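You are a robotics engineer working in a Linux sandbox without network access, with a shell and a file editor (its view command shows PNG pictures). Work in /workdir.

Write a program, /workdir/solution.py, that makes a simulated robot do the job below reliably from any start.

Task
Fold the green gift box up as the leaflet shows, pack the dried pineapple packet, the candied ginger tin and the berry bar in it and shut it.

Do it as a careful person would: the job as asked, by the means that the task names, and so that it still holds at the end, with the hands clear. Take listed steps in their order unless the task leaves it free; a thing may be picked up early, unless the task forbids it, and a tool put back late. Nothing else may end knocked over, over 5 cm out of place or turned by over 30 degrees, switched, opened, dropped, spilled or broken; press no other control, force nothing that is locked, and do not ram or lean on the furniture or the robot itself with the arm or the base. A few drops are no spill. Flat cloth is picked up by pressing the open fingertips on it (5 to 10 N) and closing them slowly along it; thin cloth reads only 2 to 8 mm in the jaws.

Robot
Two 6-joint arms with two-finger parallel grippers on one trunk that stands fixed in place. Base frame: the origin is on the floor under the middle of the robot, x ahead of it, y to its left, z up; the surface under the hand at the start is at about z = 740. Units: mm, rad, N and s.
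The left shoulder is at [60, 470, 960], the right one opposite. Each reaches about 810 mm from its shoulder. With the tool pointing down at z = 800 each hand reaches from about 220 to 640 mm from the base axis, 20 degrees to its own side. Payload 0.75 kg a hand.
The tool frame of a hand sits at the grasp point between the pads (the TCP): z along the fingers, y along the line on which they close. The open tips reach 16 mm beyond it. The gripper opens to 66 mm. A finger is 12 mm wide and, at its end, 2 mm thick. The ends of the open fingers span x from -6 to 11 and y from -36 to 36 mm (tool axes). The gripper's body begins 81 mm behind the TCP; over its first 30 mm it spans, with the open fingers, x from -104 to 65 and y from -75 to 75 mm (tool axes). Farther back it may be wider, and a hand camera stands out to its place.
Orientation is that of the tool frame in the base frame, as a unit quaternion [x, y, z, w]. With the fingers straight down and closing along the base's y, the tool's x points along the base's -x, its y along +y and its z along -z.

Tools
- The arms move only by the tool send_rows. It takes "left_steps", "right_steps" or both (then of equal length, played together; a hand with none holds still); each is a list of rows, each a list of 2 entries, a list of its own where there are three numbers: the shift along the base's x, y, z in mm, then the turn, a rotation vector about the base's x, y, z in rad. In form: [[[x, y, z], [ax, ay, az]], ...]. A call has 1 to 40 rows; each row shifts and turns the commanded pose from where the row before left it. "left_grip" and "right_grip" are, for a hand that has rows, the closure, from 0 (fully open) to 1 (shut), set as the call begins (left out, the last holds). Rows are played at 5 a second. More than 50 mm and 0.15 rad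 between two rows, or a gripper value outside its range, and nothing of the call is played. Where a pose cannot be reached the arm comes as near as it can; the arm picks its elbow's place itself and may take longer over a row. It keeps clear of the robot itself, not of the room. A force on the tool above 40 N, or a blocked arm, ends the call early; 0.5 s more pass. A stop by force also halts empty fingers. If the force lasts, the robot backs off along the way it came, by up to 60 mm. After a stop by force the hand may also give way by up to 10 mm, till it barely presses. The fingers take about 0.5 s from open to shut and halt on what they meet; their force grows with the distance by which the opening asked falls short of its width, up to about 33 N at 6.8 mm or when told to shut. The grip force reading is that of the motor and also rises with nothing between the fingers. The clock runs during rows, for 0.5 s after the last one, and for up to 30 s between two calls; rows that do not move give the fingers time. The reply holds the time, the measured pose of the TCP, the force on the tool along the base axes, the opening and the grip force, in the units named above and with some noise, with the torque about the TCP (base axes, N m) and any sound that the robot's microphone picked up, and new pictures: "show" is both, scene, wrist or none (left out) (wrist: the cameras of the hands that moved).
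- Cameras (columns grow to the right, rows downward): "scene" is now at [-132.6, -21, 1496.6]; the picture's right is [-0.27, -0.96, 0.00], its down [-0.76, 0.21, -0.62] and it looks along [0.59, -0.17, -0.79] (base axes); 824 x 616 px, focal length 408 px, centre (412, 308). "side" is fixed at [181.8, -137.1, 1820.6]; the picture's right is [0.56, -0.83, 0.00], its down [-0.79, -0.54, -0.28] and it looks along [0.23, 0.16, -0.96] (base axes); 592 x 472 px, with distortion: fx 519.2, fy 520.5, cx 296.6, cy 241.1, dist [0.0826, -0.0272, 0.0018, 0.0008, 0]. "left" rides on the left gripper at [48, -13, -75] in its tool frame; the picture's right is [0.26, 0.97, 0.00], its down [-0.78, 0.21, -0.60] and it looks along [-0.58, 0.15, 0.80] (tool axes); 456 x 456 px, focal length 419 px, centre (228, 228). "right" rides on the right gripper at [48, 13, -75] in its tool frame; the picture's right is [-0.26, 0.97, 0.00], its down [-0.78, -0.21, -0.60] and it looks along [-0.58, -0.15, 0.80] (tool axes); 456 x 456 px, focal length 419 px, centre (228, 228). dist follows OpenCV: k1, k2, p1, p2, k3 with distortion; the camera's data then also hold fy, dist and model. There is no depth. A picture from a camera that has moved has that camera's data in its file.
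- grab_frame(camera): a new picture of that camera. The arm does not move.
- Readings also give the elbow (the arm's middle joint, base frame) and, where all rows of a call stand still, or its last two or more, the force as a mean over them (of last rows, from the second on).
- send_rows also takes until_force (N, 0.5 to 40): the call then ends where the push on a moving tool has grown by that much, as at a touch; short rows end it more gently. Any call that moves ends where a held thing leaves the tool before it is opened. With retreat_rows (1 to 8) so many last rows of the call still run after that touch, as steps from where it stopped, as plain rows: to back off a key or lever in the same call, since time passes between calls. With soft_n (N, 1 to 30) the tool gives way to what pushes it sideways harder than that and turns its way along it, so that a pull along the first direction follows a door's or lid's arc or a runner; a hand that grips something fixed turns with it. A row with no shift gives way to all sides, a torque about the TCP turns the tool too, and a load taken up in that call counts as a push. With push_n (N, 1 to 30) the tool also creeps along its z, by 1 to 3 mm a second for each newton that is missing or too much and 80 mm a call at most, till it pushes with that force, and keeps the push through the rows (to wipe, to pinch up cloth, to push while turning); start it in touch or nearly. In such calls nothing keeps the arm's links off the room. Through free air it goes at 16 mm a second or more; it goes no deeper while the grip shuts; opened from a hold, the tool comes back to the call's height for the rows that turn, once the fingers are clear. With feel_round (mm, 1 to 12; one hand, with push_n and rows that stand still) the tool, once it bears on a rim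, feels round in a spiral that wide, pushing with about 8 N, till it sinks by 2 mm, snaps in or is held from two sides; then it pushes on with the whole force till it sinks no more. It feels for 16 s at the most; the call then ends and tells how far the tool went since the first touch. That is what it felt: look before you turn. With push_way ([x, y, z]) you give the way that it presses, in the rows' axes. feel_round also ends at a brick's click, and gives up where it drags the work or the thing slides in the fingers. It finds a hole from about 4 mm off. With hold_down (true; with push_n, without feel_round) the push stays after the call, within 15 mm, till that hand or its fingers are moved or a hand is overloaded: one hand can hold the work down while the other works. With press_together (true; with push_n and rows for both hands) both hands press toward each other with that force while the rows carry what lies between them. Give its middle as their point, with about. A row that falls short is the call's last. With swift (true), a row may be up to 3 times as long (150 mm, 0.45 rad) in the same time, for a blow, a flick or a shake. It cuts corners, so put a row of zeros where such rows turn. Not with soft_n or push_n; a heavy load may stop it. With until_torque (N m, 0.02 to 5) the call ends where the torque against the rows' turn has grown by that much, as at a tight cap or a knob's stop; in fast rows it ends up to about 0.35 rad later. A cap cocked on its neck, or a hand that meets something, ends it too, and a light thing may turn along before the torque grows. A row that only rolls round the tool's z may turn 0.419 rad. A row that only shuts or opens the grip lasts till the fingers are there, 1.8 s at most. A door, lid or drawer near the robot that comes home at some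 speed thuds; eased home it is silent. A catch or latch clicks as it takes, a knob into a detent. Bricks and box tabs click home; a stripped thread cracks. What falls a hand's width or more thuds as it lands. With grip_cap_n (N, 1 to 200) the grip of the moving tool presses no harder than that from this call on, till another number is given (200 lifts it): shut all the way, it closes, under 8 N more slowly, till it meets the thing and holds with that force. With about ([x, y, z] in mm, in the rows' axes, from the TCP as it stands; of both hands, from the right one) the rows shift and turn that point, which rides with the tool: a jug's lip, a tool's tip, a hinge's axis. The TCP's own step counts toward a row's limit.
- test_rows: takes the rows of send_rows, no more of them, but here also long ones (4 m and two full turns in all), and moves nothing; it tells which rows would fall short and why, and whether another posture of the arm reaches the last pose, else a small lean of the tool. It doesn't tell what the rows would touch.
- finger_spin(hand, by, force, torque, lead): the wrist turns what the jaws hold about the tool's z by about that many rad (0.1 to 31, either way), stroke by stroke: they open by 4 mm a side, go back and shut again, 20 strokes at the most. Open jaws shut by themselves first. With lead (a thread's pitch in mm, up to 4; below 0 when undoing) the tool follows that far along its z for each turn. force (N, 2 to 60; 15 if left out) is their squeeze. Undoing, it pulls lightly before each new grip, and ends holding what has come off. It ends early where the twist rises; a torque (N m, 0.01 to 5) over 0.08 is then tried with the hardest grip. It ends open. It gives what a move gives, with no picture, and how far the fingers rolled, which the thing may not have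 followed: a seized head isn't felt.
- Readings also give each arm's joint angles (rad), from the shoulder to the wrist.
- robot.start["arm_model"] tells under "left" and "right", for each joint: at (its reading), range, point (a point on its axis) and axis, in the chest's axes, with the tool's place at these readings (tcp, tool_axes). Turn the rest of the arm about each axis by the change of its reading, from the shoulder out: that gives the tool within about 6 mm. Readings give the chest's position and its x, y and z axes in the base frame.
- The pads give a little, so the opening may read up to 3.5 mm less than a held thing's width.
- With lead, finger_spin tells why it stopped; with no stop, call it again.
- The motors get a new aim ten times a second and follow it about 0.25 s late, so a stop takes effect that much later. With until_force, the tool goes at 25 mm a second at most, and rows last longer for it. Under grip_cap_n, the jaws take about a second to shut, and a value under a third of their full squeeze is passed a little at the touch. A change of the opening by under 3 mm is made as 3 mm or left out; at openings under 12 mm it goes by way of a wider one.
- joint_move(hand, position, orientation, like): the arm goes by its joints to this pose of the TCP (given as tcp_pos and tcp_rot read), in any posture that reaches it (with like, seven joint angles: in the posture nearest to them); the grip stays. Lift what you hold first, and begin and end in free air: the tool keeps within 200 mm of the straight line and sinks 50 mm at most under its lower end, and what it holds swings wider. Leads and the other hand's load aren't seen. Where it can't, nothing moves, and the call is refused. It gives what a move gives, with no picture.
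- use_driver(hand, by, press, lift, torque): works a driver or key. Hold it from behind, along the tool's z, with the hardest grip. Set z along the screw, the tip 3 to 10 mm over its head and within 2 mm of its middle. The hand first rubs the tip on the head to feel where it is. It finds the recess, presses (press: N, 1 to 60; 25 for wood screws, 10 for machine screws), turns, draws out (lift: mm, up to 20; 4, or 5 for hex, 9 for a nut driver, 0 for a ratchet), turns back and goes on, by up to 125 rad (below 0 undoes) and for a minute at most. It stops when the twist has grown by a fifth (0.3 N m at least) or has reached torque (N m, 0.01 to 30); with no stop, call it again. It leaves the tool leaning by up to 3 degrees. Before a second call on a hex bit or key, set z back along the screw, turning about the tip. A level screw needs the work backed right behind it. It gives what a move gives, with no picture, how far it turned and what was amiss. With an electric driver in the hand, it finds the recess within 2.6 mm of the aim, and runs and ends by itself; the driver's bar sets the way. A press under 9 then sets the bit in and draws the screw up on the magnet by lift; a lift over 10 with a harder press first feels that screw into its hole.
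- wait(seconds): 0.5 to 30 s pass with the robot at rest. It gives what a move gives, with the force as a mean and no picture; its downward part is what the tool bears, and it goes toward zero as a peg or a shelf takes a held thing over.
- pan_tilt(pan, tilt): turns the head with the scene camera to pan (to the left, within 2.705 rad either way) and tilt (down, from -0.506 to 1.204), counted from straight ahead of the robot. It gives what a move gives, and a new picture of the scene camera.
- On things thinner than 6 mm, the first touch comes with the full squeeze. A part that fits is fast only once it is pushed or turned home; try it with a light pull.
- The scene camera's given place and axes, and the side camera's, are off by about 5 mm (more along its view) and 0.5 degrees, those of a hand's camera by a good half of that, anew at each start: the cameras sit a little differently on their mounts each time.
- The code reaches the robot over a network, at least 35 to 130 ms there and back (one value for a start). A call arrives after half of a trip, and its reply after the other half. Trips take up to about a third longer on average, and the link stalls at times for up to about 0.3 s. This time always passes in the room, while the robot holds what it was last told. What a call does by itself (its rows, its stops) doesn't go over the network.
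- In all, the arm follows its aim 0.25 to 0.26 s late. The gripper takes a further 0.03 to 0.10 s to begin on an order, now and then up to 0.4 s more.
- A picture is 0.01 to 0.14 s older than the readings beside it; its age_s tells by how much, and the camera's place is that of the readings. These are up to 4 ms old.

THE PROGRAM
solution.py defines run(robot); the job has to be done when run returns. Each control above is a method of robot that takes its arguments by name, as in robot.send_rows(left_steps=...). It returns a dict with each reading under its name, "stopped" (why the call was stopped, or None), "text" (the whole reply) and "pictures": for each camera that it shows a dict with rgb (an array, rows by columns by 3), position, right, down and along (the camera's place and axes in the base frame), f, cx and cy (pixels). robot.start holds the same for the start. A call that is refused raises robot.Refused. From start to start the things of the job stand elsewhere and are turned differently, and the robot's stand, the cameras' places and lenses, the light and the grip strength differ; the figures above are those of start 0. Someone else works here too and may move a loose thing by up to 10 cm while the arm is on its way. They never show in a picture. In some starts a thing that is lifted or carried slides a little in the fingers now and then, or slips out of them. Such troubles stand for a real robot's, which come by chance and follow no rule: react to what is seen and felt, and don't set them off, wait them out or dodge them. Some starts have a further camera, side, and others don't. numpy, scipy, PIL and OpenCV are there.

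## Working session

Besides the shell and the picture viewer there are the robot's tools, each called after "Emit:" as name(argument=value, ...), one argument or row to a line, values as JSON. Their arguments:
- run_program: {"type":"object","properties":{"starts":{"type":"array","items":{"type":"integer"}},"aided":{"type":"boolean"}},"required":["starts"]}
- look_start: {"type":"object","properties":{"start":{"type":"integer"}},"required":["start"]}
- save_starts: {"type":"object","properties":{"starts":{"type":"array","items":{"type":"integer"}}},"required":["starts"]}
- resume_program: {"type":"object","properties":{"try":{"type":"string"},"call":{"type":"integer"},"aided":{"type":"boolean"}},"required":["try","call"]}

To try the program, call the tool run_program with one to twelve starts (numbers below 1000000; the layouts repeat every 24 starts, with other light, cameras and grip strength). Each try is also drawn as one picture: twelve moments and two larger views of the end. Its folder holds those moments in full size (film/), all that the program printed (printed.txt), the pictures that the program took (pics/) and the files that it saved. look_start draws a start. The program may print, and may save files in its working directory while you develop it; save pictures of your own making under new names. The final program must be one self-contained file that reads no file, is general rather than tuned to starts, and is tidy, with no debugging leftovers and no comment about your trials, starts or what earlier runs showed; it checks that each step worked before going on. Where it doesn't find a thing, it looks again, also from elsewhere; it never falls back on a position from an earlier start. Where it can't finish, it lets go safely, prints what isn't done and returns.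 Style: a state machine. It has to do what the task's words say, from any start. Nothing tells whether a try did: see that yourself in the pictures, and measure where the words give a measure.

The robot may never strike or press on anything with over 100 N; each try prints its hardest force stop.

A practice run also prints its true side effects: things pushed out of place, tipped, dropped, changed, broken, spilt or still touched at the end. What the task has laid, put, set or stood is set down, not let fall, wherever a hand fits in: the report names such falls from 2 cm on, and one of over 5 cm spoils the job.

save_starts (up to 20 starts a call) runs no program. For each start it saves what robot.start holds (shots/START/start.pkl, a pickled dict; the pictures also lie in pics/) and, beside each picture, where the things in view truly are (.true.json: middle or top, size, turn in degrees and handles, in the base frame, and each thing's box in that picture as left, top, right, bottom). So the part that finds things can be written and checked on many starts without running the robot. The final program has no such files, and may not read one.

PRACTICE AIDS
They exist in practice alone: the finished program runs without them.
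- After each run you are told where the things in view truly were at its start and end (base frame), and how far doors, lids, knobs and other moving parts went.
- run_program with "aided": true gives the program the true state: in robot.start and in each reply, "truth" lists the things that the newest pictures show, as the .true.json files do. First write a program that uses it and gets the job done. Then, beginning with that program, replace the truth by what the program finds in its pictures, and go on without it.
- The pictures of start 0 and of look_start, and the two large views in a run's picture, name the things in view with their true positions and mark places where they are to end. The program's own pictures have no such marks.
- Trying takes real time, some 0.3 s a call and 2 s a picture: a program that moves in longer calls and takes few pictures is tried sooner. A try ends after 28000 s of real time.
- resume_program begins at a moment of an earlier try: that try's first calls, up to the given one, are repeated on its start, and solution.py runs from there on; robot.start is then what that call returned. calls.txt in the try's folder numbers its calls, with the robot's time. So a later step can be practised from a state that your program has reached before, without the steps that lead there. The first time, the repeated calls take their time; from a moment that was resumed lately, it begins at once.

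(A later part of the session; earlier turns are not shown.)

```bash
cd /workdir && cat src/30_flat.py src/32_things.py src/35_box.py
```

```text
# ---------------------------------------------------------------- the flat blank

CARD = 1.5
# Right half of the blank's outline. Box frame: origin under the middle of the floor, y toward the lid.
HALF_OUTLINE = np.array([
    (0, -90.2), (3.9, -91.1), (5.9, -92), (9.3, -95.4), (11.2, -101), (83.5, -101), (84.8, -99.5), (105.4, -98),
    (130.3, -83.6), (130.2, -57.4), (125.1, -52), (135.4, -51.9), (136.7, -48.9), (189, -45.8), (189, 45.8),
    (136.7, 48.9), (135.4, 51.9), (125.1, 52), (130.2, 57.4), (130.2, 83.5), (105.4, 97.9), (84.8, 99.5),
    (77.1, 101.8), (90.6, 107.1), (100.6, 115.8), (111.2, 130.4), (119.2, 145.2), (119.2, 181.2), (78.5, 195.5),
    (77.1, 199.9), (73.4, 201.1), (73.2, 224.3), (71.4, 231.8), (66.9, 238.4), (60.6, 242.9), (52.9, 245), (0, 245)])
OUTLINE = np.vstack([HALF_OUTLINE, (HALF_OUTLINE * (-1, 1))[-2:0:-1]])


def along_polygon(corners, step):
    """Evenly spread points on a counter-clockwise polygon, and the outward normals there."""
    points, normals = [], []
    for a, b in zip(corners, np.roll(corners, -1, axis=0)):
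        n = max(1, int(np.linalg.norm(b - a) / step))
        points.append(a + np.outer((np.arange(n) + 0.5) / n, b - a))
        normals.append(np.tile(unit((b[1] - a[1], a[0] - b[0])), (n, 1)))
    return np.vstack(points), np.vstack(normals)


RIM, RIM_NORMALS = along_polygon(OUTLINE, 0.5)
RIM_TREE = cKDTree(RIM)


class View:
    """A picture with the pose of the camera that took it."""

    def __init__(self, picture, pose=None):
        self.picture = picture
        self.at, self.axes = pose or picture_pose(picture)
        self.f, self.centre = picture["f"], vec(picture["cx"], picture["cy"]) - 0.5
        self.image = cv2.GaussianBlur(picture["rgb"].astype(np.float32), (0, 0), 0.8)
        red, green = self.image[..., 0], self.image[..., 1]
        self.greenness = (green - red) / (green + red + 20)

    def project(self, points):
        local = (np.asarray(points, float) - self.at) @ self.axes
        return local[..., :2] / np.maximum(local[..., 2:], 1) * self.f + self.centre

    def rays(self, pixels):
        return np.column_stack([(pixels - self.centre) / self.f, np.ones(len(pixels))])

    def on_level(self, pixels, z, pose=None):
        """Where the pixels' rays meet the level z, and their depths there."""
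        at, axes = pose or (self.at, self.axes)
        rays = self.rays(pixels) @ axes.T
        depth = (z - at[2]) / np.minimum(rays[:, 2], -1e-3)
        return at[:2] + rays[:, :2] * depth[:, None], depth

    def from_above(self, image, corner, size, scale, z):
        """The image on the level z, as a map whose rows run along y and whose columns run along x."""
        x, y = np.meshgrid(corner[0] + scale * np.arange(size[0]), corner[1] + scale * np.arange(size[1]))
        pixels = self.project(np.dstack([x, y, np.full(x.shape, z)])).astype(np.float32)
        return cv2.remap(image, pixels[..., 0], pixels[..., 1], cv2.INTER_LINEAR)

    def card_mask(self):
        mask = (self.greenness > 0.08) & (self.image[..., 1] > 1.12 * self.image[..., 2])
        return cv2.morphologyEx(mask.astype(np.uint8), cv2.MORPH_OPEN, np.ones((3, 3)))

    def wood_mask(self):
        mask = (self.greenness < -0.04) & (self.image[..., 0] > 1.3 * self.image[..., 2]) & (self.image[..., 0] > 55)
        return cv2.morphologyEx(mask.astype(np.uint8), cv2.MORPH_OPEN, np.ones((3, 3)))

    def bare_mask(self, blank):
        """Pixels that show the bare table or the flat blank on it."""
        warmth, wood = np.log((self.image[..., 0] + 20) / (self.image[..., 2] + 20)), self.wood_mask() > 0
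        bare = np.zeros(wood.shape, np.uint8)
        if wood.mean() > 0.1:
            bare = wood & (abs(warmth - np.percentile(warmth[wood], 75)) < 0.25)
            bare &= abs(self.greenness - np.percentile(self.greenness[wood], 35)) < 0.09
            bare = cv2.erode(np.uint8(bare) * 255, np.ones((3, 3)))
        rim = np.column_stack([to_table((RIM + 10 * RIM_NORMALS)[::8], blank), np.full(len(RIM[::8]), TABLE)])
        return cv2.fillConvexPoly(bare, cv2.convexHull(np.int32(self.project(rim))), 255)

    def card_border(self):
        """Sub-pixel points where green card meets the wooden table."""
        contours = [c[:, 0] for c in cv2.findContours(self.card_mask(), cv2.RETR_EXTERNAL, cv2.CHAIN_APPROX_NONE)[0]
                    if len(c) > 60]
        if not contours:
            return np.zeros((0, 2))
        u, v = np.vstack(contours).T
        height, width = self.greenness.shape
        keep = cv2.dilate(self.wood_mask(), np.ones((9, 9)))[v, u] > 0
        keep &= (u > 3) & (v > 3) & (u < width - 4) & (v < height - 4)
        u, v = u[keep], v[keep]
        normals = -np.column_stack([cv2.Sobel(self.greenness, -1, 1, 0, ksize=5)[v, u],
                                    cv2.Sobel(self.greenness, -1, 0, 1, ksize=5)[v, u]])
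        normals /= np.linalg.norm(normals, axis=1, keepdims=True) + 1e-9
        pixels, shifts = np.column_stack([u, v]), np.arange(-4, 4.01, 0.25)
        profile = sample(self.image[..., 1] - self.image[..., 0], pixels[:, None] + normals[:, None] * shifts[:, None])
        profile, good = profile - (profile[:, :1] + profile[:, -1:]) / 2, (profile[:, 0] > 5) & (profile[:, -1] < -5)
        k, i = np.argmax(profile < 0, axis=1).clip(1), np.arange(len(pixels))
        shift = shifts[k - 1] + 0.25 * profile[i, k - 1] / (profile[i, k - 1] - profile[i, k] + 1e-9)
        return (pixels + normals * shift.clip(-4, 4)[:, None])[good]


def sample(image, pixels):
    return map_coordinates(image, [pixels[..., 1], pixels[..., 0]], order=1, mode="nearest")


def to_local(points, place):
    """Table points in the frame that a place (x, y, yaw) sets."""
    return (points - place[:2]) @ rz(place[2])[:2, :2]


def to_table(points, place):
    return np.asarray(points) @ rz(place[2])[:2, :2].T + place[:2]


def outside(outline, points):
    """How far points lie outside a convex counter-clockwise outline, by its nearest side; negative inside."""
    sides = np.roll(outline, -1, axis=0) - outline
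    normals = sides[:, ::-1] * (1, -1) / np.linalg.norm(sides, axis=1, keepdims=True)
    return (points @ normals.T - (outline * normals).sum(1)).max(-1)


def fit_outline(seen, start, prior, scales):
    """Match border points to the blank's outline. seen(x) gives them in the box frame, with their pixel weights."""
    x = np.array(start, float)
    for scale in scales:
        near = RIM_TREE.query(seen(x)[0])[1]

        def misses(y):
            points, weight = seen(y)
            return np.r_[((points - RIM[near]) * RIM_NORMALS[near]).sum(1) * weight, prior(y) * min(scale, 1)]

        x = least_squares(misses, x, loss="cauchy", f_scale=scale, max_nfev=6, x_scale="jac").x
    points, weight = seen(x)
    return x, RIM_TREE.query(points)[0] * weight


def find_blank(view):
    """Place (x, y, yaw) of the flat blank in a scene picture, or None."""
    corner, size, scale = vec(0, -750), (200, 310), 4.0
    card, wood = (view.from_above(mask.astype(np.float32), corner, size, scale, TABLE)
                  for mask in (view.card_mask(), view.wood_mask()))
    evidence, best = cv2.copyMakeBorder(card - wood, 70, 70, 70, 70, cv2.BORDER_CONSTANT), (0, None)
    for yaw in np.arange(0, 360, 3) * DEG:
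        shape = np.zeros((141, 141), np.float32)
        cv2.fillPoly(shape, [np.int32(np.round(to_table(OUTLINE, vec(0, 0, yaw)) / scale + 70))], 1)
        _, score, _, where = cv2.minMaxLoc(cv2.matchTemplate(evidence, shape / shape.sum(), cv2.TM_CCORR))
        if score > best[0]:
            best = score, np.r_[corner + scale * np.array(where), yaw]
    if best[0] < 0.55:
        return None
    points, depth = view.on_level(view.card_border(), TABLE + CARD)
    near = RIM_TREE.query(to_local(points, best[1]))[0] < 20
    if near.sum() < 150:
        return None
    place, misses = fit_outline(lambda x: (to_local(points[near], x), view.f / depth[near]), best[1],
                                lambda x: x[:0], (4, 3, 2, 1, 1))
    return np.r_[place[:2], wrap(place[2])] if np.mean(misses < 2.5) > 0.7 else None


def shifted(pose, x):
    """A camera pose moved by x[:3] and turned by x[3:]."""
    return pose[0] + x[:3], rot(x[3:]) @ pose[1]


def locate_camera(view, border, place, size):
    """True camera pose from the blank's border, and the border points that agree with it."""
    def seen(x):
        points, depth = view.on_level(border, TABLE + CARD, shifted((view.at, view.axes), x))
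        return to_local(points, place), view.f / depth.clip(100)

    x, misses = fit_outline(seen, np.zeros(6), lambda x: x / size, (50, 30, 20, 15, 10, 7, 5, 3, 2, 1, 1))
    return shifted((view.at, view.axes), x), misses < 1.5


def finger_edges(arm, image, gap):
    """Points on the fingers' silhouettes in a brightness image: for each, its finger, its edge and its pixel."""
    f, centre = image["f"], vec(image["cx"], image["cy"]) - 0.5
    at, axes = arm.camera_in_tool()
    found = []
    for side in (-1, 1):
        local = (finger_corners(gap, side) - at) @ axes
        pixels = local[:, :2] / local[:, 2:] * f + centre
        hull = ConvexHull(pixels).vertices
        for a, b in zip(hull, np.roll(hull, -1)):
            length = np.linalg.norm(pixels[b] - pixels[a])
            if min(a, b) > 3 or length < 20:
                continue
            way = (pixels[b] - pixels[a]) / length
            normal = vec(way[1], -way[0])
            along = np.arange(7, length - 7, 2.0) if max(a, b) < 4 else np.arange(12, 130, 4.0)
            line = pixels[a] + np.outer(along, way) if a < 4 else pixels[b] - np.outer(along, way)
            line = line[(line.min(1) > 12) & (line.max(1) < 2 * centre[0] - 12)]
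            found.append((side, a, b, line, normal))
    return found


def finger_points(arm, views, gap):
    """Silhouette points of the open fingers, from pictures with changing backgrounds."""
    brightness = np.mean([view.image[..., 1] for view in views], axis=0)
    change = cv2.GaussianBlur(np.log(brightness + 10), (0, 0), 0.5)
    found = []
    edges = finger_edges(arm, views[0].picture, gap)
    for side in (-1, 1):
        own = [edge for edge in edges if edge[0] == side]
        line = np.vstack([edge[3] for edge in own])
        normal = np.vstack([np.tile(edge[4], (len(edge[3]), 1)) for edge in own])
        grid = np.mgrid[-30:31, -30:31].reshape(2, -1).T[:, None]
        step = sample(change, line + 3 * normal + grid) - sample(change, line - 3 * normal + grid)
        offset = grid[np.argmax(np.minimum(step, 0.5).mean(1))]
        shifts = np.arange(-6, 6.01, 0.25)
        for _, a, b, line, normal in own:
            slope = np.gradient(sample(brightness, (line + offset)[:, None] + np.outer(shifts, normal)), axis=1)
            weight = np.maximum(slope - 0.5 * slope.max(1, keepdims=True), 0) + 1e-9
            found.append((side, a, b, line + offset + np.outer(weight @ shifts / weight.sum(1), normal)))
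    return found


def finger_misses(arm, error, points, view, gap):
    at, axes = arm.camera_in_tool(error)
    misses = []
    for side, a, b, pixels in points:
        local = (finger_corners(gap, side)[[a, b]] - at) @ axes
        ends = local[:, :2] / local[:, 2:] * view.f + view.centre
        way = unit(ends[1] - ends[0])
        misses.append((pixels - ends[0]) @ vec(way[1], -way[0]))
    return np.concatenate(misses)


def information(arm, q, target):
    """How much a picture of the card round the target, taken at q, tells about the arm's errors."""
    corners = target + 70 * np.array([(1, 1, 0), (-1, 1, 0), (1, -1, 0), (-1, -1, 0)])

    def seen(error):
        (p, R), (at, axes) = arm.pose(q, error), arm.camera_in_tool(error)
        local = (corners - p - R @ at) @ R @ axes
        return 400 * (local[:, :2] / local[:, 2:]).ravel()

    slopes = np.array([seen(arm.error + 0.01 * step) for step in np.diag(arm.ERROR_SIZE)]) - seen(arm.error)
    return slopes @ slopes.T / 0.01 ** 2


def calibrate(arm, pictures, place):
    """Fit an arm's errors to pictures of the flat blank and of its own fingers. Tells whether they agree."""
    views = [View(picture, arm.camera(picture)) for picture in pictures]
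    fingers = finger_points(arm, views, arm.gap)
    shots = []
    for view in views:
        border = view.card_border()
        border = border[::max(1, len(border) // 250)]
        if len(border) < 80:
            continue
        pose, good = locate_camera(view, border, place, np.r_[[12] * 3, [4 * DEG] * 3])
        if good.mean() > 0.7:
            border = border[good][::2]
            near = RIM_TREE.query(to_local(view.on_level(border, TABLE + CARD, pose)[0], place))[1]
            shots.append((view, border, near))
    if len(shots) < 5:
        return False

    def misses(x):
        error, out = x * arm.ERROR_SIZE, []
        for view, border, near in shots:
            points, depth = view.on_level(border, TABLE + CARD, arm.camera(view.picture, error))
            out.append(((to_local(points, place) - RIM[near]) * RIM_NORMALS[near]).sum(1) * view.f / depth)
        return np.r_[np.concatenate(out), finger_misses(arm, error, fingers, views[0], arm.gap), x]

    x = least_squares(misses, arm.error / arm.ERROR_SIZE, loss="soft_l1", f_scale=3, max_nfev=12).x
    fit = least_squares(misses, x, loss="cauchy", max_nfev=12)
    arm.error = fit.x * arm.ERROR_SIZE
    trace("calib", arm.name, len(shots), np.median(abs(fit.fun)), np.mean(abs(fit.fun) < 1.5), np.median(abs(finger_misses(arm, arm.error, fingers, views[0], arm.gap))), fit.x)
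    return np.mean(abs(fit.fun) < 1.5) > 0.85



# ---------------------------------------------------------------- the goods and the bench

def rectangle(width, low, high):
    return np.array([(width / 2, low), (width / 2, high), (-width / 2, high), (-width / 2, low)])


def circle(diameter):
    return diameter / 2 * np.array([rz(a)[:2, 0] for a in np.arange(24) * np.pi / 12])


PACKET, TIN, BAR = "pineapple packet", "ginger tin", "berry bar"
SIZE = {PACKET: vec(36, 74, 26), TIN: vec(44, 44, 26), BAR: vec(30, 76, 20)}
SHAPE = {PACKET: rectangle(36, -37, 37), TIN: circle(44), BAR: rectangle(30, -38, 38)}
SIDE_COLOUR = {PACKET: (130, 100, 15), TIN: (110, 78, 48), BAR: (120, 28, 28)}
TOP_PATCHES = {
    PACKET: [(SHAPE[PACKET], (205, 170, 35)), (rectangle(36, 17, 37), (60, 130, 70))],
    TIN: [(SHAPE[TIN], (200, 190, 180)), (circle(38), (200, 70, 35)), (circle(22), (205, 110, 75))],
    BAR: [(SHAPE[BAR], (215, 200, 170)), (rectangle(28, -30, 30), (175, 40, 50)), (rectangle(8, -26, 26), (195, 115, 110))]}


def hues(rgb):
    """Colour features that light of another strength or cast only shifts."""
    level = np.log(np.float32(rgb) + 20)
    return np.stack([level[..., 0] - level[..., 1], level[..., 1] - level[..., 2], 0.7 * level[..., 1]], -1)


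def draw_good(name, yaw, foot, ground, glare, scale, half):
    """One of the goods as a map of its top's level shows it; foot is where its bottom then seems to be."""
    drawing = np.full((4 * half + 2, 4 * half + 2, 3), ground, np.uint8)
    layers = [(SHAPE[name], vec(*SIDE_COLOUR[name]), foot * depth) for depth in (1, 0.66, 0.33)]
    layers += [(shape, colour + glare * (235 - vec(*colour)), (0, 0)) for shape, colour in TOP_PATCHES[name]]
    for shape, colour, shift in layers:
        corners = to_table(shape, np.r_[shift, yaw]) * 2 / scale + 2 * half + 0.5
        cv2.fillPoly(drawing, [np.int32(np.round(corners * 16))],
                     (colour * (ground.max() / 160) ** 0.7).tolist(), cv2.LINE_AA, 4)
    return cv2.GaussianBlur(cv2.resize(drawing, (2 * half + 1,) * 2, interpolation=cv2.INTER_AREA), (0, 0), 0.8)


def match_good(view, name, middle, radius, scale, yaws, base):
    """Best score and place (x, y, yaw) of one of the goods, lying flat within the radius of the middle."""
    height = SIZE[name][2]
    half, reach = int((SIZE[name][1] / 2 + 10) / scale), int((radius + SIZE[name][1] / 2 + 10) / scale)
    top = view.from_above(view.image, middle - reach * scale, (2 * reach + 1,) * 2, scale, base + height)
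    seen = (top.max(2) > 60) | (np.ptp(top, axis=2) > 20)
    best = 0.0, np.r_[middle, 0]
    if seen.mean() < 0.05:
        return best
    ground = np.median(top[seen], axis=0)
    top[~seen] = ground
    noise = np.random.default_rng(0).normal(0, 0.04, top.shape).astype(np.float32)
    features, foot = hues(top) + noise, (view.at[:2] - middle) * height / (view.at[2] - base)
    for yaw in [0.0] if name == TIN else yaws:
        for glare in (0, 0.35):
            drawing = hues(draw_good(name, yaw, foot, ground, glare, scale, half))
            _, score, _, where = cv2.minMaxLoc(cv2.matchTemplate(features, drawing, cv2.TM_CCOEFF_NORMED))
            if score > best[0]:
                best = score, np.r_[middle + (np.array(where) + half - reach) * scale, yaw]
    return best


def find_good(view, name, middle, radius, base=TABLE):
    """Search for one of the goods, first coarsely, then finely. Gives the score and the place."""
    _, place = match_good(view, name, np.array(middle[:2], float), radius, 2.5, np.arange(0, 360, 15) * DEG, base)
    _, place = match_good(view, name, place[:2], 20, 2.0, np.arange(0, 360, 10) * DEG, base)
    return match_good(view, name, place[:2], 5, 0.8, place[2] + np.arange(-9, 10, 1.5) * DEG, base)


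def good_surface(name, place, base=TABLE):
    outline = to_table(along_polygon(SHAPE[name], 5)[0], place)
    rings = [(outline, z) for z in np.linspace(0, SIZE[name][2], 4)] + [((outline + place[:2]) / 2, SIZE[name][2])]
    return np.vstack([np.column_stack([ring, np.full(len(ring), base + z)]) for ring, z in rings])


# The wooden parts holder with its steel posts, which mirror the table: blocks counted from its purple marker.
HOLDER_BLOCKS = np.array([[(-115, -50, 0), (85, 50, 24)], [(45, -50, 0), (85, 50, 36)], [(-102, -12, 0), (2, 12, 58)],
                          [(59, -34, 0), (73, -20, 180)], [(59, 20, 0), (73, 34, 180)]], float)


class Bench:
    """The heights of what stands on the table, carved out of views of the bare wood; the scene view comes first."""

    CELL, CORNER, CELLS = 6.0, vec(170, -660), (100, 205)
    LEVELS = np.arange(4, 90, 8.0)

    def __init__(self, views, blank, goods):
        x, y = np.meshgrid(*(self.CORNER[k] + self.CELL * np.arange(self.CELLS[k]) for k in (0, 1)))
        self.cells = np.dstack([x, y])
        solid = np.ones((len(self.LEVELS),) + x.shape, bool)
        for view in views:
            bare = view.bare_mask(blank)
            for level, z in zip(solid, self.LEVELS):
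                level &= self.mapped(view, bare, z) < 128
        profile = np.log(np.median(self.mapped(views[0], views[0].image[..., 0], 0)[40:180], axis=0) + 10)
        self.near_edge = x[0, 1 + np.argmax(profile[2:40] - profile[:38])]
        solid &= x > self.near_edge + 2 * self.CELL
        for name, place in goods.items():
            solid &= outside(SHAPE[name], to_local(self.cells, place)) > 14
        solid[3:] &= np.cumprod(solid[3:], axis=0) > 0
        self.height = (solid * (self.LEVELS[:, None, None] + 6)).max(0)
        self.height = cv2.morphologyEx(self.height, cv2.MORPH_OPEN, np.ones((3, 3)))
        self.holder = self.find_holder(views)
        for low, high in HOLDER_BLOCKS if self.holder is not None else []:
            local = to_local(self.cells, self.holder)
            inside = ((local > low[:2] - 3) & (local < high[:2] + 3)).all(2)
            self.height[inside] = np.maximum(self.height[inside], high[2])
        taken = np.uint8(self.height == 0)
        self.free = self.CELL * (cv2.distanceTransform(taken, cv2.DIST_L2, 5) - 0.5)
        lowest = cv2.erode(self.height, np.ones((3, 3)))
        sparse = np.indices(x.shape).sum(0) % 2 == 0
        self.points = np.vstack([
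            np.column_stack([x[shown], y[shown], TABLE + np.minimum(z, self.height[shown])])
            for z in np.arange(10, 210, 12) for shown in [(self.height > z - 12) & (self.height > 0) & (lowest <= z) & sparse]])

    def mapped(self, view, image, z):
        return view.from_above(image, self.CORNER, self.CELLS, self.CELL, TABLE + z)

    def find_holder(self, views):
        """Place of the holder's purple marker, with x pointing away from its green and yellow ones; or None."""
        votes = 0
        for view in views:
            red, green, blue = np.moveaxis(view.image / (view.image.sum(2, keepdims=True) + 30), 2, 0)
            shades = np.dstack([np.minimum(red, blue) - green, green - red, np.minimum(green - 2.2 * blue, green - 0.7 * red)])
            votes += view.from_above(shades.clip(0, 0.06), self.CORNER, 3 * np.array(self.CELLS), 2, TABLE + 46)
        votes = cv2.GaussianBlur(votes, (0, 0), 3)
        _, purple, _, where = cv2.minMaxLoc(votes[..., 0])
        yaws = np.arange(0, 360) * DEG
        back = -np.column_stack([np.cos(yaws), np.sin(yaws)])
        row = np.sqrt(sample(votes[..., 1], where + 25 * back) * sample(votes[..., 2], where + 50 * back))
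        if min(purple, row.max()) < 0.002:
            return None
        return np.r_[self.CORNER + 2 * np.array(where), yaws[np.argmax(row)]]

    def room(self, points):
        """How far points of the table's top lie from the nearest thing on it."""
        return sample(self.free, (np.asarray(points)[..., :2] - self.CORNER) / self.CELL)

# ---------------------------------------------------------------- the box as hinged panels

def mirrored(half):
    return np.vstack([half, (np.array(half) * (-1, 1))[::-1]])


def make_panels():
    """For each panel: its parent, a point on its crease, the way from the crease to its free edge, its outline."""
    front = [(0.1, -90.2), (5.9, -92), (9.3, -95.4), (11.2, -101), (83.5, -101), (83.5, -50.6)]
    tuck = [(73.3, 200.7), (73.2, 224.3), (71.4, 231.8), (66.9, 238.4), (60.6, 242.9), (52.9, 245)]
    ear = np.array([(83, 52), (125.1, 52), (130.2, 57.4), (130.2, 83.5), (105.4, 98), (83, 99.6)])
    wing = [(76.5, 101.6), (90.6, 107.1), (100.6, 115.8), (111.2, 130.4), (119.2, 145.2), (119.2, 181.2), (76.5, 196.2)]
    panels = {"floor": (None, (0, 0), (0, 1), mirrored([(85.2, -50.6), (85.2, 50.6)])),
              "front": ("floor", (0, -50.6), (0, -1), mirrored(front)),
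              "back": ("floor", (0, 50.6), (0, 1), mirrored([(83.5, 50.6), (83.5, 101.4)])),
              "lid": ("back", (0, 101.4), (0, 1), mirrored([(77, 101.4), (77, 200.7)])),
              "tuck": ("lid", (0, 200.7), (0, 1), mirrored(tuck))}
    for side, s in (("left", -1), ("right", 1)):
        for name, parent, x, outline in (
                ("front ear", "front", 83, ear * (1, -1)), ("back ear", "back", 83, ear), ("wing", "lid", 76.5, wing),
                ("outer", "floor", 85.2, [(85.2, -52), (135.8, -52), (135.8, 52), (85.2, 52)]),
                ("top", side + " outer", 135.8, [(135.8, -49), (140.9, -48.7), (140.9, 48.7), (135.8, 49)]),
                ("inner", side + " top", 140.9, [(140.9, -48.7), (189, -45.8), (189, 45.8), (140.9, 48.7)])):
            panels[f"{side} {name}"] = (parent, (s * x, 0), (s, 0), np.array(outline) * (s, 1))
    return panels


PANELS = make_panels()
CREASES = [name for name in PANELS if name != "floor"]


def spread_over(outline, step=7.0):
    """Points all over a flat outline."""
    grid = np.mgrid[-200:200:step, -110:250:step].reshape(2, -1).T
    inside = [point for point in grid if cv2.pointPolygonTest(np.float32(outline), tuple(point), False) > 0]
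    return np.vstack(inside + [along_polygon(outline, step / 2)[0]])


PANEL_POINTS = {name: spread_over(panel[3]) for name, panel in PANELS.items()}


class Box:
    """The box's place (x, y, yaw) on the table and the angles of its creases in degrees."""

    def __init__(self, place, angles=None, pivot=None):
        self.place = np.array(place, float)
        self.angles = {name: 0.0 for name in PANELS} | (angles or {})
        self.pivot = pivot  # the panel that lies on the table if the floor does not
        self.frames = {}

    def bent(self, changes, pivot=None):
        return Box(self.place, self.angles | changes, pivot)

    def moved(self, place):
        return Box(place, self.angles)

    def bending(self, *keys, step=7):
        """The shapes on the way from this one through keys of crease angles."""
        shapes = [self]
        for key in keys:
            last = shapes[-1]
            count = 1 + int(max(abs(angle - last.angles[name]) for name, angle in key.items()) / step)
            shapes += [last.bent({name: last.angles[name] + (angle - last.angles[name]) * t for name, angle in key.items()},
                                 self.pivot) for t in np.arange(1, count + 1) / count]
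        return shapes

    def sliding(self, place):
        """The box at places on the way to another one."""
        change = np.r_[place[:2] - self.place[:2], wrap(place[2] - self.place[2])]
        count = 2 + int(max(np.linalg.norm(change[:2]) / 8, abs(change[2]) / 0.06))
        return [self.moved(self.place + change * t) for t in np.linspace(0, 1, count)]

    def frame(self, panel="floor"):
        """Turn and shift that take a panel's points from the flat blank to where they are now."""
        if panel not in self.frames:
            if panel == "floor":
                R, p = rz(self.place[2]), np.r_[self.place[:2], TABLE + CARD / 2]
                hinged, angle = self.pivot or "floor", -self.angles[self.pivot or "floor"]
            else:
                (R, p), hinged, angle = self.frame(PANELS[panel][0]), panel, self.angles[panel]
            _, crease, outward, _ = PANELS[hinged]
            fold, pivot = rot(vec(outward[1], -outward[0], 0) * angle * DEG), vec(*crease, 0)
            self.frames[panel] = R @ fold, p + R @ (pivot - fold @ pivot)
        return self.frames[panel]

    def point(self, x, y, z=0.0, panel="floor"):
        """Base-frame place of a point of a panel; z counts from the middle of the card toward its inner face."""
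        R, p = self.frame(panel)
        return p + R @ vec(x, y, z)

    def way(self, x, y, z=0.0, panel="floor"):
        return self.frame(panel)[0] @ vec(x, y, z)

    def local(self, point):
        R, p = self.frame()
        return (point - p) @ R

    def outline(self, panel):
        R, p = self.frame(panel)
        return p + PANELS[panel][3] @ R[:, :2].T

    def surface(self, panels=PANELS):
        frames = {name: self.frame(name) for name in panels}
        return np.vstack([p + PANEL_POINTS[name] @ R[:, :2].T for name, (R, p) in frames.items()])

    def raised(self):
        """Points on the card that stands off the table."""
        points = self.surface()
        return points[points[:, 2] > TABLE + 6]

    def pinch(self, panel, x, y, axis, depth, flip):
        """Pose (tip, axes) of jaws on a panel: the fingers point along the axis, and end this deep beyond (x, y)."""
        R = tool_frame(self.way(*axis, 0, panel), flip * self.way(0, 0, 1, panel))
        return self.point(x, y, 0, panel) + R[:, 2] * depth, R

    def tool(self, azimuth, elevation, roll=0):
        """Tool axes for a hand that leans toward an azimuth of the box; all in degrees.

        At roll 0 the jaws close level and the side of the hand with the long bracket is uppermost."""
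        return rz(self.place[2] + azimuth * DEG) @ ry((270 - elevation) * DEG) @ rz(np.pi + roll * DEG)
```

```bash
cd /workdir && cat src/40_plan.py src/42_look.py src/43_touch.py src/44_goods.py
```

```text
# ---------------------------------------------------------------- ways through free air

JOINT_STEP = vec(0.05, 0.05, 0.06, 0.12, 0.1, 0.13)


class Planner(Mover):
    """Takes a hand from place to place without touching the box, the things or the other arm."""

    def __init__(self, robot):
        super().__init__(robot)
        self.box = None
        self.bench = None
        self.goods = {}   # places of the goods that lie on the table
        self.packed = {}  # places, in the box's frame, of those that lie in the box

    def things(self, without=None):
        """Points on everything on the table but the box."""
        points = [np.zeros((0, 3)) if self.bench is None else self.bench.points]
        return np.vstack(points + [good_surface(name, place) for name, place in self.goods.items() if name != without])

    def obstacles(self, name, without=None):
        card = [] if self.box is None else [self.box.surface()]
        return np.vstack([self.arms[OTHER[name]].surface(), self.things(without)] + card)

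    def room(self, name, q, gap, points):
        """How far the hand, and what it carries, stay from the points, the table and the robot."""
        arm = self.arms[name]
        room = min(*arm.clearance(q, gap, points), arm.headroom(q), arm.tip(q)[2] - TABLE)
        if arm.carried is not None:
            p, R = arm.pose(q)
            carried, near = p + arm.carried @ R.T, points[abs(points - p).max(1) < 100]
            room = min(room, carried[:, 2].min() - TABLE, cdist(carried, near).min(initial=60))
        return room

    def parked(self, name):
        return self.arms[name].solve(vec(270, 400 * self.arms[name].side, 1030), DOWN)

    def park(self, *names):
        for name in names:
            self.travel(name, self.parked(name))

    def detours(self, name, q):
        """Joint angles near q, with the hand raised or drawn back."""
        arm = self.arms[name]
        p, R = arm.pose(q)
        home = unit((SHOULDER[name] - p) * (1, 1, 0))
        shifts = [way * length for way in (UP, -R[:, 2], unit(UP + home), unit(UP - (1, 0, 0)))
                  for length in (35, 80, 140, 210)]
        return [q] + [near for near in (arm.solve(p + shift, R) for shift in shifts) if near is not None]

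    def travel(self, name, target, gap=None, margin=20, **options):
        """Swing to the joint angles by the shortest of some ways that keep clear of everything."""
        arm, points = self.arms[name], self.obstacles(name)
        if abs(target - arm.goal).max() < 1e-6 and gap is None:
            return
        widest = max(arm.gap, gap or 0)
        ends = [(arm.tip(q), self.room(name, q, widest, points)) for q in (arm.goal, target)]
        known = {}

        def free(a, b):
            key = a.tobytes(), b.tobytes()
            if key not in known:
                count = 1 + int(2.5 * max(abs(b - a) / JOINT_STEP))
                steps = (a + (b - a) * t for t in np.random.default_rng(0).permutation(np.linspace(0, 1, count + 1)))
                known[key] = all(self.room(name, q, widest, points) > min(
                    [margin] + [room - 2 + 0.1 * np.linalg.norm(arm.tip(q) - tip) for tip, room in ends]) for q in steps)
            return known[key]

        middles = [], [self.parked(name)], [arm.solve(vec(330, 180 * arm.side, 1000), DOWN)]
        ways = [[arm.goal, a] + middle + [b, target] for a in self.detours(name, arm.goal)
                for b in self.detours(name, target) for middle in middles]
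        for way in sorted(ways, key=lambda way: np.linalg.norm(np.diff(way, axis=0) / JOINT_STEP, axis=1).sum()):
            if all(free(way[k], way[k + 1]) for k in [0, -2] + list(range(1, len(way) - 2))):
                goals = [a + (b - a) * t for a, b in zip(way, way[1:])
                         for t in np.linspace(0, 1, 1 + int(np.ceil(max(abs(b - a) / JOINT_STEP))))[1:]] + [target]
                return self.play({name: goals}, None if gap is None else {name: gap},
                                 loads={name: [ZERO] * len(goals)}, **options)
        raise Failed(f"the {name} hand finds no free way to {np.round(arm.tip(target))}")

    def joints(self, name, poses):
        """Joint goals for a chain of poses (tip, axes), or None where the arm cannot follow it."""
        goals = []
        for tip, R, *_ in poses:
            q = self.arms[name].solve(*at_tip(tip, R))
            if q is None or goals and abs(q - goals[-1]).max() > 0.9:
                return None
            goals.append(q)
        return goals

    def reach(self, name, tip, R, gap=None, **options):
        q = self.arms[name].solve(*at_tip(tip, R))
        if q is None:
            raise Failed(f"the {name} hand does not reach {np.round(tip)}")
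        self.travel(name, q, gap, **options)

    def now(self, name):
        """Where the finger ends are meant to be, and the tool's axes."""
        arm = self.arms[name]
        return arm.tip(arm.goal), arm.pose(arm.goal)[1]

    def slide(self, name, *tips, **options):
        """Move the finger ends along straight lines without turning the hand."""
        R = self.now(name)[1]
        self.go(name, *[at_tip(tip, R) for tip in tips], **options)

    def stroke(self, name, steps, gap=None, **options):
        """Move through steps (tip, axes, force with which the finger ends push)."""
        goals = self.joints(name, [self.now(name)] + steps)
        if goals is None:
            raise Failed(f"the {name} arm cannot follow a stroke to {np.round(steps[-1][0])}")
        self.play({name: goals[1:]}, None if gap is None else {name: gap},
                  loads={name: [load for _, _, load in steps]}, **options)


# ---------------------------------------------------------------- looking

GOOD_SCORE = 0.53


class Observer(Planner):
    """Calibrates the arms and keeps track of the box and the goods."""

    def scene(self):
        return View(self.robot.grab_frame(camera="scene")["pictures"]["scene"])

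    def hand_view(self, name, picture=None):
        picture = picture or self.robot.grab_frame(camera=name)["pictures"][name]
        return View(picture, self.arms[name].camera(picture))

    def turn_head(self, x, y):
        self.note(self.robot.pan_tilt(pan=float(np.arctan2(y, x + 150)), tilt=float(np.arctan2(750, np.hypot(x + 140, y)))))
        return View(self.reply["pictures"]["scene"])

    def view_from(self, name, target, eyes):
        """Take a hand's camera to the first of the eye points that it can reach, and look at the target."""
        arm, points = self.arms[name], self.obstacles(name)
        at, axes = arm.camera_in_tool()
        for eye in eyes:
            turns = [tool_frame(target - eye, (1, 0.01, 0)) @ rz(roll * DEG) @ axes.T for roll in range(0, 360, 15)]
            goals = [q for q in (arm.solve(eye - R @ at, R, 0.1) for R in turns) if q is not None]
            for q in sorted(goals, key=lambda q: np.linalg.norm((q - self.parked(name)) / JOINT_STEP)):
                if self.room(name, q, OPEN, points) > 30:
                    self.travel(name, q, OPEN, rest=2, show="wrist")
                    return self.hand_view(name, self.reply["pictures"][name])
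        raise Failed(f"the {name} camera finds no place from which to see {np.round(target)}")

    def view_from_above(self, name, spot, turn=0.0):
        """A steep view of a spot on the table; turn shifts the eye round it."""
        target = np.r_[spot[:2], TABLE + 20]
        home = rz(turn) @ unit((SHOULDER[name] - target) * (1, 1, 0))
        return self.view_from(name, target, [target + UP * height + rz(aside) @ home * back for back in (40, 110, 190, 280)
                                             for height in (290, 370) for aside in (0, 0.7, -0.7)])

    def telling_poses(self, name, seed):
        """Joint angles from which pictures of the flat blank tell most about an arm's errors."""
        arm, points, rng = self.arms[name], self.obstacles(name), np.random.default_rng(seed)
        at, axes = arm.camera_in_tool()
        options = []
        for _ in range(12000):
            R = rot(np.r_[rng.normal(0, 0.35, 2) - (0.25 * arm.side, 0), 0]) @ rz(rng.uniform(-1.6, 1.6)) @ DOWN
            target = self.box.point(rng.uniform(-90, 90), rng.uniform(-30, 100))
            p = target - (R @ axes)[:, 2] * rng.uniform(210, 560) - R @ at
            q = arm.solve(p, R, 0.12) if (R @ axes)[2, 2] < -0.55 and 230 < p[0] < 540 and p[2] > TABLE + 110 else None
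            if q is not None and abs(q[3]) < 1.4 and abs(q[5]) < 2.4 and self.room(name, q, OPEN, points) > 55:
                options.append((q, information(arm, q, target)))
            if len(options) == 250:
                break
        known, chosen = np.eye(len(arm.error)), []
        while options and len(chosen) < 8:
            q, gain = options.pop(int(np.argmax([np.linalg.slogdet(known + gain)[1] for _, gain in options])))
            known, chosen = known + gain, chosen + [q]
        return chosen

    def calibrate_arm(self, name):
        """Calibrate an arm on the flat blank. Gives the views that it took."""
        arm = self.arms[name]
        for seed in range(3):
            poses, pictures = self.telling_poses(name, seed), []
            while poses:
                q = poses.pop(int(np.argmin([abs((q - arm.goal) / JOINT_STEP).max() for q in poses])))
                self.travel(name, q, OPEN, margin=45, rest=2, show="wrist")
                pictures.append(self.reply["pictures"][name])
            self.park(name)
            before = self.box.place
            self.see_blank()
            if np.linalg.norm(self.box.point(0, 200) - Box(before).point(0, 200)) < 2 and calibrate(arm, pictures, before):
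                return [self.hand_view(name, picture) for picture in pictures]
        raise Failed(f"the {name} arm's pictures do not agree")

    def see_blank(self):
        """Find the flat blank with the scene camera. Gives the view."""
        for aside in (0, 120, -120):
            view = self.turn_head(430, -50 + aside)
            place = find_blank(view)
            if place is not None:
                self.box = Box(place)
                return view
        raise Failed("the flat box is nowhere to be seen")

    def see_good(self, name):
        """Find one of the goods on the table from close by: where it was last, else where it may be, else anywhere."""
        self.park(RIGHT)
        for spot in self.spots_for(name):
            try:
                score, place = find_good(self.view_from_above(LEFT, spot), name, spot, 150)
                if score > GOOD_SCORE - 0.1 and np.linalg.norm(place[:2] - spot[:2]) > 40:
                    score, place = find_good(self.view_from_above(LEFT, place), name, place, 30)
            except Failed:
                continue
            if score > GOOD_SCORE:
                self.goods[name] = place
                return place
        raise Failed(f"the {name} is nowhere to be seen")

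    def spots_for(self, name):
        if name in self.goods:
            yield self.goods[name]
        self.park(LEFT)
        yield find_good(self.scene(), name, (450, 50), 330)[1]
        for x, y in itertools.product((320, 520), (100, 280, -80)):
            yield vec(x, y)


# ---------------------------------------------------------------- touching the card

SLIDING_FRICTION = 0.3


def unloaded(poses):
    return [(tip, R, ZERO) for tip, R in poses]


def backed(pose, length):
    """The pose drawn back along the fingers."""
    return pose[0] - pose[1][:, 2] * length, pose[1]


class Toucher(Observer):
    """Holds down, drags and pinches."""

    def swept(self, name, poses, gap):
        """Points on a hand on its way through the poses."""
        goals = self.joints(name, poses)
        if goals is None:
            raise Failed(f"the {name} arm cannot follow a stroke to {np.round(poses[-1][0])}")
        return np.vstack([self.arms[name].surface(q, gap) for q in goals[::1 + len(goals) // 6] + goals[-1:]])

    def pressing_poses(self, name, paths, points, hands=np.zeros((0, 3))):
        """Poses in which the shut fingertips follow one of the paths, as steep and as far from everything as can be."""
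        arm, best = self.arms[name], (-99, None)
        for rank, path in enumerate(paths):
            home = np.arctan2(*(SHOULDER[name] - path[0])[1::-1]) / DEG
            for elevation, aside, roll in itertools.product((82, 70, 60, 51, 43), range(-75, 76, 15), (0, 90, -90)):
                cost = 0.25 * (90 - elevation) + 0.03 * abs(aside) + 3 * rank
                if 50 - cost < best[0]:
                    continue
                R = Box((0, 0, 0)).tool(home + aside, elevation, roll)
                poses = [(point + UP * tip_drop(R, 0), R) for point in path]
                goals = self.joints(name, [(poses[0][0] + 22 * UP, R)] + poses + [(poses[-1][0] + 22 * UP, R)])
                if goals is None:
                    continue
                room = 25
                for q in goals[1:-1][::1 + len(path) // 4] + goals[-2:-1]:
                    room = min(room, *arm.clearance(q, 0, points), min(arm.clearance(q, 0, hands)) - 14,
                               arm.headroom(q), (q[2] - 0.5) * 120, (q[4] - 0.15) * 120, (2.9 - abs(q[5])) * 60)
                if room > 4 and 2 * room - cost > best[0]:
                    best = 2 * room - cost, poses
        return best[1]

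    def press_on(self, name, pose, force):
        tip, R = pose
        self.reach(name, tip + 22 * UP, R, 0)
        self.confirm_box()
        self.stroke(name, [(tip + UP * height, R, -UP * force * share)
                           for height, share in ((12, 0), (5, 0), (2, 0), (0, 0), (0, 0.3), (0, 0.6), (0, 1))])

    def hold_down(self, name, spots, force, shapes, hands):
        """Press the card on the table at one of the spots, clear of the shapes it takes and of the other hand's way."""
        points = np.vstack([shape.raised() for shape in shapes[::1 + len(shapes) // 10] + shapes[-1:]] + [self.things()])
        poses = self.pressing_poses(name, [[self.box.point(x, y, CARD / 2)] for x, y in spots], points, hands)
        if poses is None:
            raise Failed(f"the {name} hand finds no room to hold the card down")
        self.press_on(name, poses[0], force)

    def lift_off(self, name, height=22):
        """End a push and raise the fingertips."""
        tip, R = self.now(name)
        sideways = self.arms[name].load * (1, 1, 0)
        self.stroke(name, [(tip, R, sideways), (tip + UP * height / 2, R, sideways), (tip + UP * height, R, ZERO)])

    def drag(self, poses, force):
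        """Press with one or both hands and take what is under the fingertips along their poses."""
        goals, loads = {}, {}
        for name, own in poses.items():
            self.press_on(name, own[0], force)
            ways = np.gradient([tip for tip, _ in own], axis=0)
            ways /= np.linalg.norm(ways, axis=1, keepdims=True) + 0.2
            goals[name], loads[name] = self.joints(name, own), list(force * (SLIDING_FRICTION * ways - UP))
        self.play(goals, loads=loads, rest=2)
        for name in poses:
            trace("drag", name, self.arms[name].tip() - self.now(name)[0], self.arms[name].force)
        for name, own in poses.items():
            tip, R = np.r_[self.arms[name].tip()[:2], own[-1][0][2]], own[-1][1]
            self.stroke(name, [(tip, R, -UP * force), (tip, R, ZERO), (tip + 10 * UP, R, ZERO), (tip + 22 * UP, R, ZERO)])

    def take(self, name, pose, approach, thickness=CARD, gap=24):
        """Come along the fingers to the pose and shut the jaws on the card there."""
        self.reach(name, *backed(pose, approach), gap)
        self.confirm_box()
        self.slide(name, pose[0], step=8)
        self.settle(name)
        self.grip(name, 0)
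        trace("  take", name, self.arms[name].gap)
        if not max(0.35, thickness - 3.5) < self.arms[name].gap < thickness + 3:
            raise Failed(f"the {name} jaws missed the card")

    def leave(self, name, back=34, gap=22):
        """Open the jaws and draw them back."""
        self.stroke(name, unloaded([self.now(name)]))
        self.grip(name, gap)
        self.slide(name, backed(self.now(name), back)[0])

    def best_pinch(self, name, panel, pinches, shapes, hands=np.zeros((0, 3))):
        """The pinch with which a hand follows a panel through the shapes with the most room."""
        arm, things, best = self.arms[name], self.things(), (0, None)
        for pinch in pinches:
            poses = [shape.pinch(panel, *pinch) for shape in shapes]
            goals = self.joints(name, [backed(poses[0], 30)] + poses + [backed(poses[-1], 34)])
            if goals is None:
                continue
            room = 40
            for q, shape in list(zip(goals, shapes[:1] + shapes + shapes[-1:]))[::2]:
                room = min(room, min(arm.clearance(q, 10, hands)) - 12, min(arm.clearance(q, 10, things)),
                           arm.clearance(q, 10, shape.surface())[0], arm.headroom(q) + 10,
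                           (q[2] - 0.5) * 100, (q[4] - 0.2) * 150)
            if room > best[0]:
                best = room, pinch
        trace("  pinch", name, panel, best)
        if best[1] is None:
            raise Failed(f"the {name} hand finds no way to take the {panel}")
        return best[1]

    def follow(self, name, panel, pinch, shapes, load=ZERO):
        """Take a pinched panel through the shapes."""
        self.stroke(name, [(*shape.pinch(panel, *pinch), load) for shape in shapes])
        self.box = shapes[-1]

    def dwell(self, seconds=5):
        """Give a crease time to set."""
        self.note(self.robot.wait(seconds=seconds))


# ---------------------------------------------------------------- picking and placing the goods

GRIP_HEIGHT = {PACKET: 16.0, TIN: 15.0, BAR: 11.0}  # of the finger ends over the bottom of what they hold
GENTLE_GRIP = 5


def grasps_of(name):
    """Poses (tip, axes) of the jaws on one of the goods, in its own frame; the most upright first."""
    turns = range(0, 360, 15) if name == TIN else (90, 270)
    return [(UP * GRIP_HEIGHT[name], rz(turn * DEG) @ ry(lean * DEG) @ DOWN)
            for lean in (0, 12, -12, 24, -24, 35, -35) for turn in turns]


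def on_good(grasp, place, base=TABLE):
    """A grasp's pose in the base frame when the thing lies at the place."""
    return np.r_[place[:2], base] + rz(place[2]) @ grasp[0], rz(place[2]) @ grasp[1]


def way_in(pose, height):
    """Poses that come down on a grasp from a height: slanted as the fingers are, but no more than the reach allows."""
    tip, R = pose
    return [(tip + unit(UP - R[:, 2]) * h, R) for h in np.linspace(height, 0, 2 + int(height / 14))]


class Packer(Toucher):
    """Moves the goods about with the left hand."""

    def grasp_room(self, pose, gap, points, height=40):
        """How far the hand stays from the points on its way down to a grasp; negative where it cannot get there."""
        arm, goals = self.arms[LEFT], self.joints(LEFT, way_in(pose, height))
        if goals is None or goals[0][2] < 0.56:
            return -1
        body, fingers = np.min([arm.clearance(q, gap, points) for q in (goals[0], goals[-1])], axis=0)
        return min(body - 6, fingers, arm.headroom(goals[-1]) - 6)

    def free_grasps(self, name, place, margin=4):
        points = self.obstacles(LEFT, without=name)
        points = points[points[:, 2] > TABLE + 4]
        return [grasp for grasp in grasps_of(name) if self.grasp_room(on_good(grasp, place), SIZE[name][0] + 18, points) > margin]

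    def pick(self, name, grasp):
        """Take one of the goods off the table and lift it a little."""
        arm, place, gap = self.arms[LEFT], self.goods[name], SIZE[name][0] + 18
        down = way_in(on_good(grasp, place), 40)
        self.reach(LEFT, *down[0], gap)
        self.settle(LEFT, 1.5)
        score, seen = find_good(self.hand_view(LEFT), name, place, 20)
        if score < 0.4 or np.linalg.norm(seen[:2] - place[:2]) > 6:
            raise Failed(f"the {name} is not where it was")
        self.stroke(LEFT, unloaded(down))
        self.settle(LEFT)
        self.grip(LEFT, 0, rest=8, grip_cap_n=GENTLE_GRIP)
        p, R = arm.pose()
        arm.carried = (good_surface(name, self.goods.pop(name)) - p) @ R
        self.check_held(name)
        self.stroke(LEFT, unloaded(down[::-1]))
        self.check_held(name)

    def check_held(self, name):
        if abs(self.arms[LEFT].gap - SIZE[name][0] + 1) > 5:
            raise Failed(f"the {name} is not in the jaws")

    def let_go(self, name, gap):
        self.grip(LEFT, gap, grip_cap_n=200)
        self.arms[LEFT].carried = None

    def set_down(self, name, grasp, place):
        down = way_in(on_good(grasp, place), 40)
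        self.reach(LEFT, *down[0])
        self.check_held(name)
        self.settle(LEFT, 1.5)
        self.stroke(LEFT, unloaded(down) + [(*down[-1], -1.5 * UP)])
        self.let_go(name, SIZE[name][0] + 14)
        self.stroke(LEFT, unloaded(down[::-1]))
        self.goods[name] = place

    def table_room(self, name, places):
        """How far one of the goods would lie, at each of the places, from the other things and the table's edge."""
        rims = np.array([to_table(along_polygon(SHAPE[name], 12)[0], place) for place in places])
        room = np.minimum(self.bench.room(rims), rims[..., 0] - self.bench.near_edge + 4)
        for other, place in self.goods.items():
            if other != name:
                room = np.minimum(room, outside(SHAPE[other], to_local(rims, place)))
        return rims, room.min(1)

    def find_parking(self, name, grasps, keep_clear):
        """A grasp and a place for one of the goods, away from the points on the table that have to stay clear."""
        points = self.obstacles(LEFT, without=name)
        places = np.array(list(itertools.product(range(236, 660, 10), range(0, 380, 10), np.arange(0, 360, 30) * DEG)))
        places = places[(self.bench.room(places) > 22) & (keep_clear.query(places[:, :2])[0] > 28)]
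        if not len(places):
            return None
        rims, room = self.table_room(name, places)
        room = np.minimum(room + 4, keep_clear.query(rims)[0].min(1))
        cost = 0.04 * np.maximum(np.linalg.norm(places[:, :2] - SHOULDER[LEFT][:2], axis=1), 480) - np.minimum(room, 30)
        for place in places[[k for k in np.argsort(cost) if room[k] > 12][:1500]]:
            for grasp in grasps[:6]:
                if self.grasp_room(on_good(grasp, place), SIZE[name][0] + 18, points) > 8:
                    return grasp, place
        return None

    def draw_nearer(self, name):
        """Drag one of the goods with a fingertip to where the jaws can take it."""
        place = self.goods[name]
        card = cKDTree(self.box.surface()[:, :2])
        for overlap, length, heading in itertools.product((0, 1), (35, 60, 90, 130), range(60, 301, 20)):
            places = place + np.outer(np.linspace(0, length, 2 + length // 8), np.r_[rz(heading * DEG)[:2, 0], 0])
            rims, room = self.table_room(name, places)
            room = room if overlap else np.minimum(room, card.query(rims)[0].min(1) - 3)
            if room.min() < min(room[0] - 2, 10) or len(self.free_grasps(name, places[-1], 10)) < 2:
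                continue
            path = [np.r_[place[:2], TABLE + SIZE[name][2]] for place in places]
            poses = self.pressing_poses(LEFT, [path], self.obstacles(LEFT, without=name))
            if poses is not None:
                self.drag({LEFT: poses}, 4.5)
                self.goods[name] = places[-1]
                return
        raise Failed(f"the {name} is out of reach")
```

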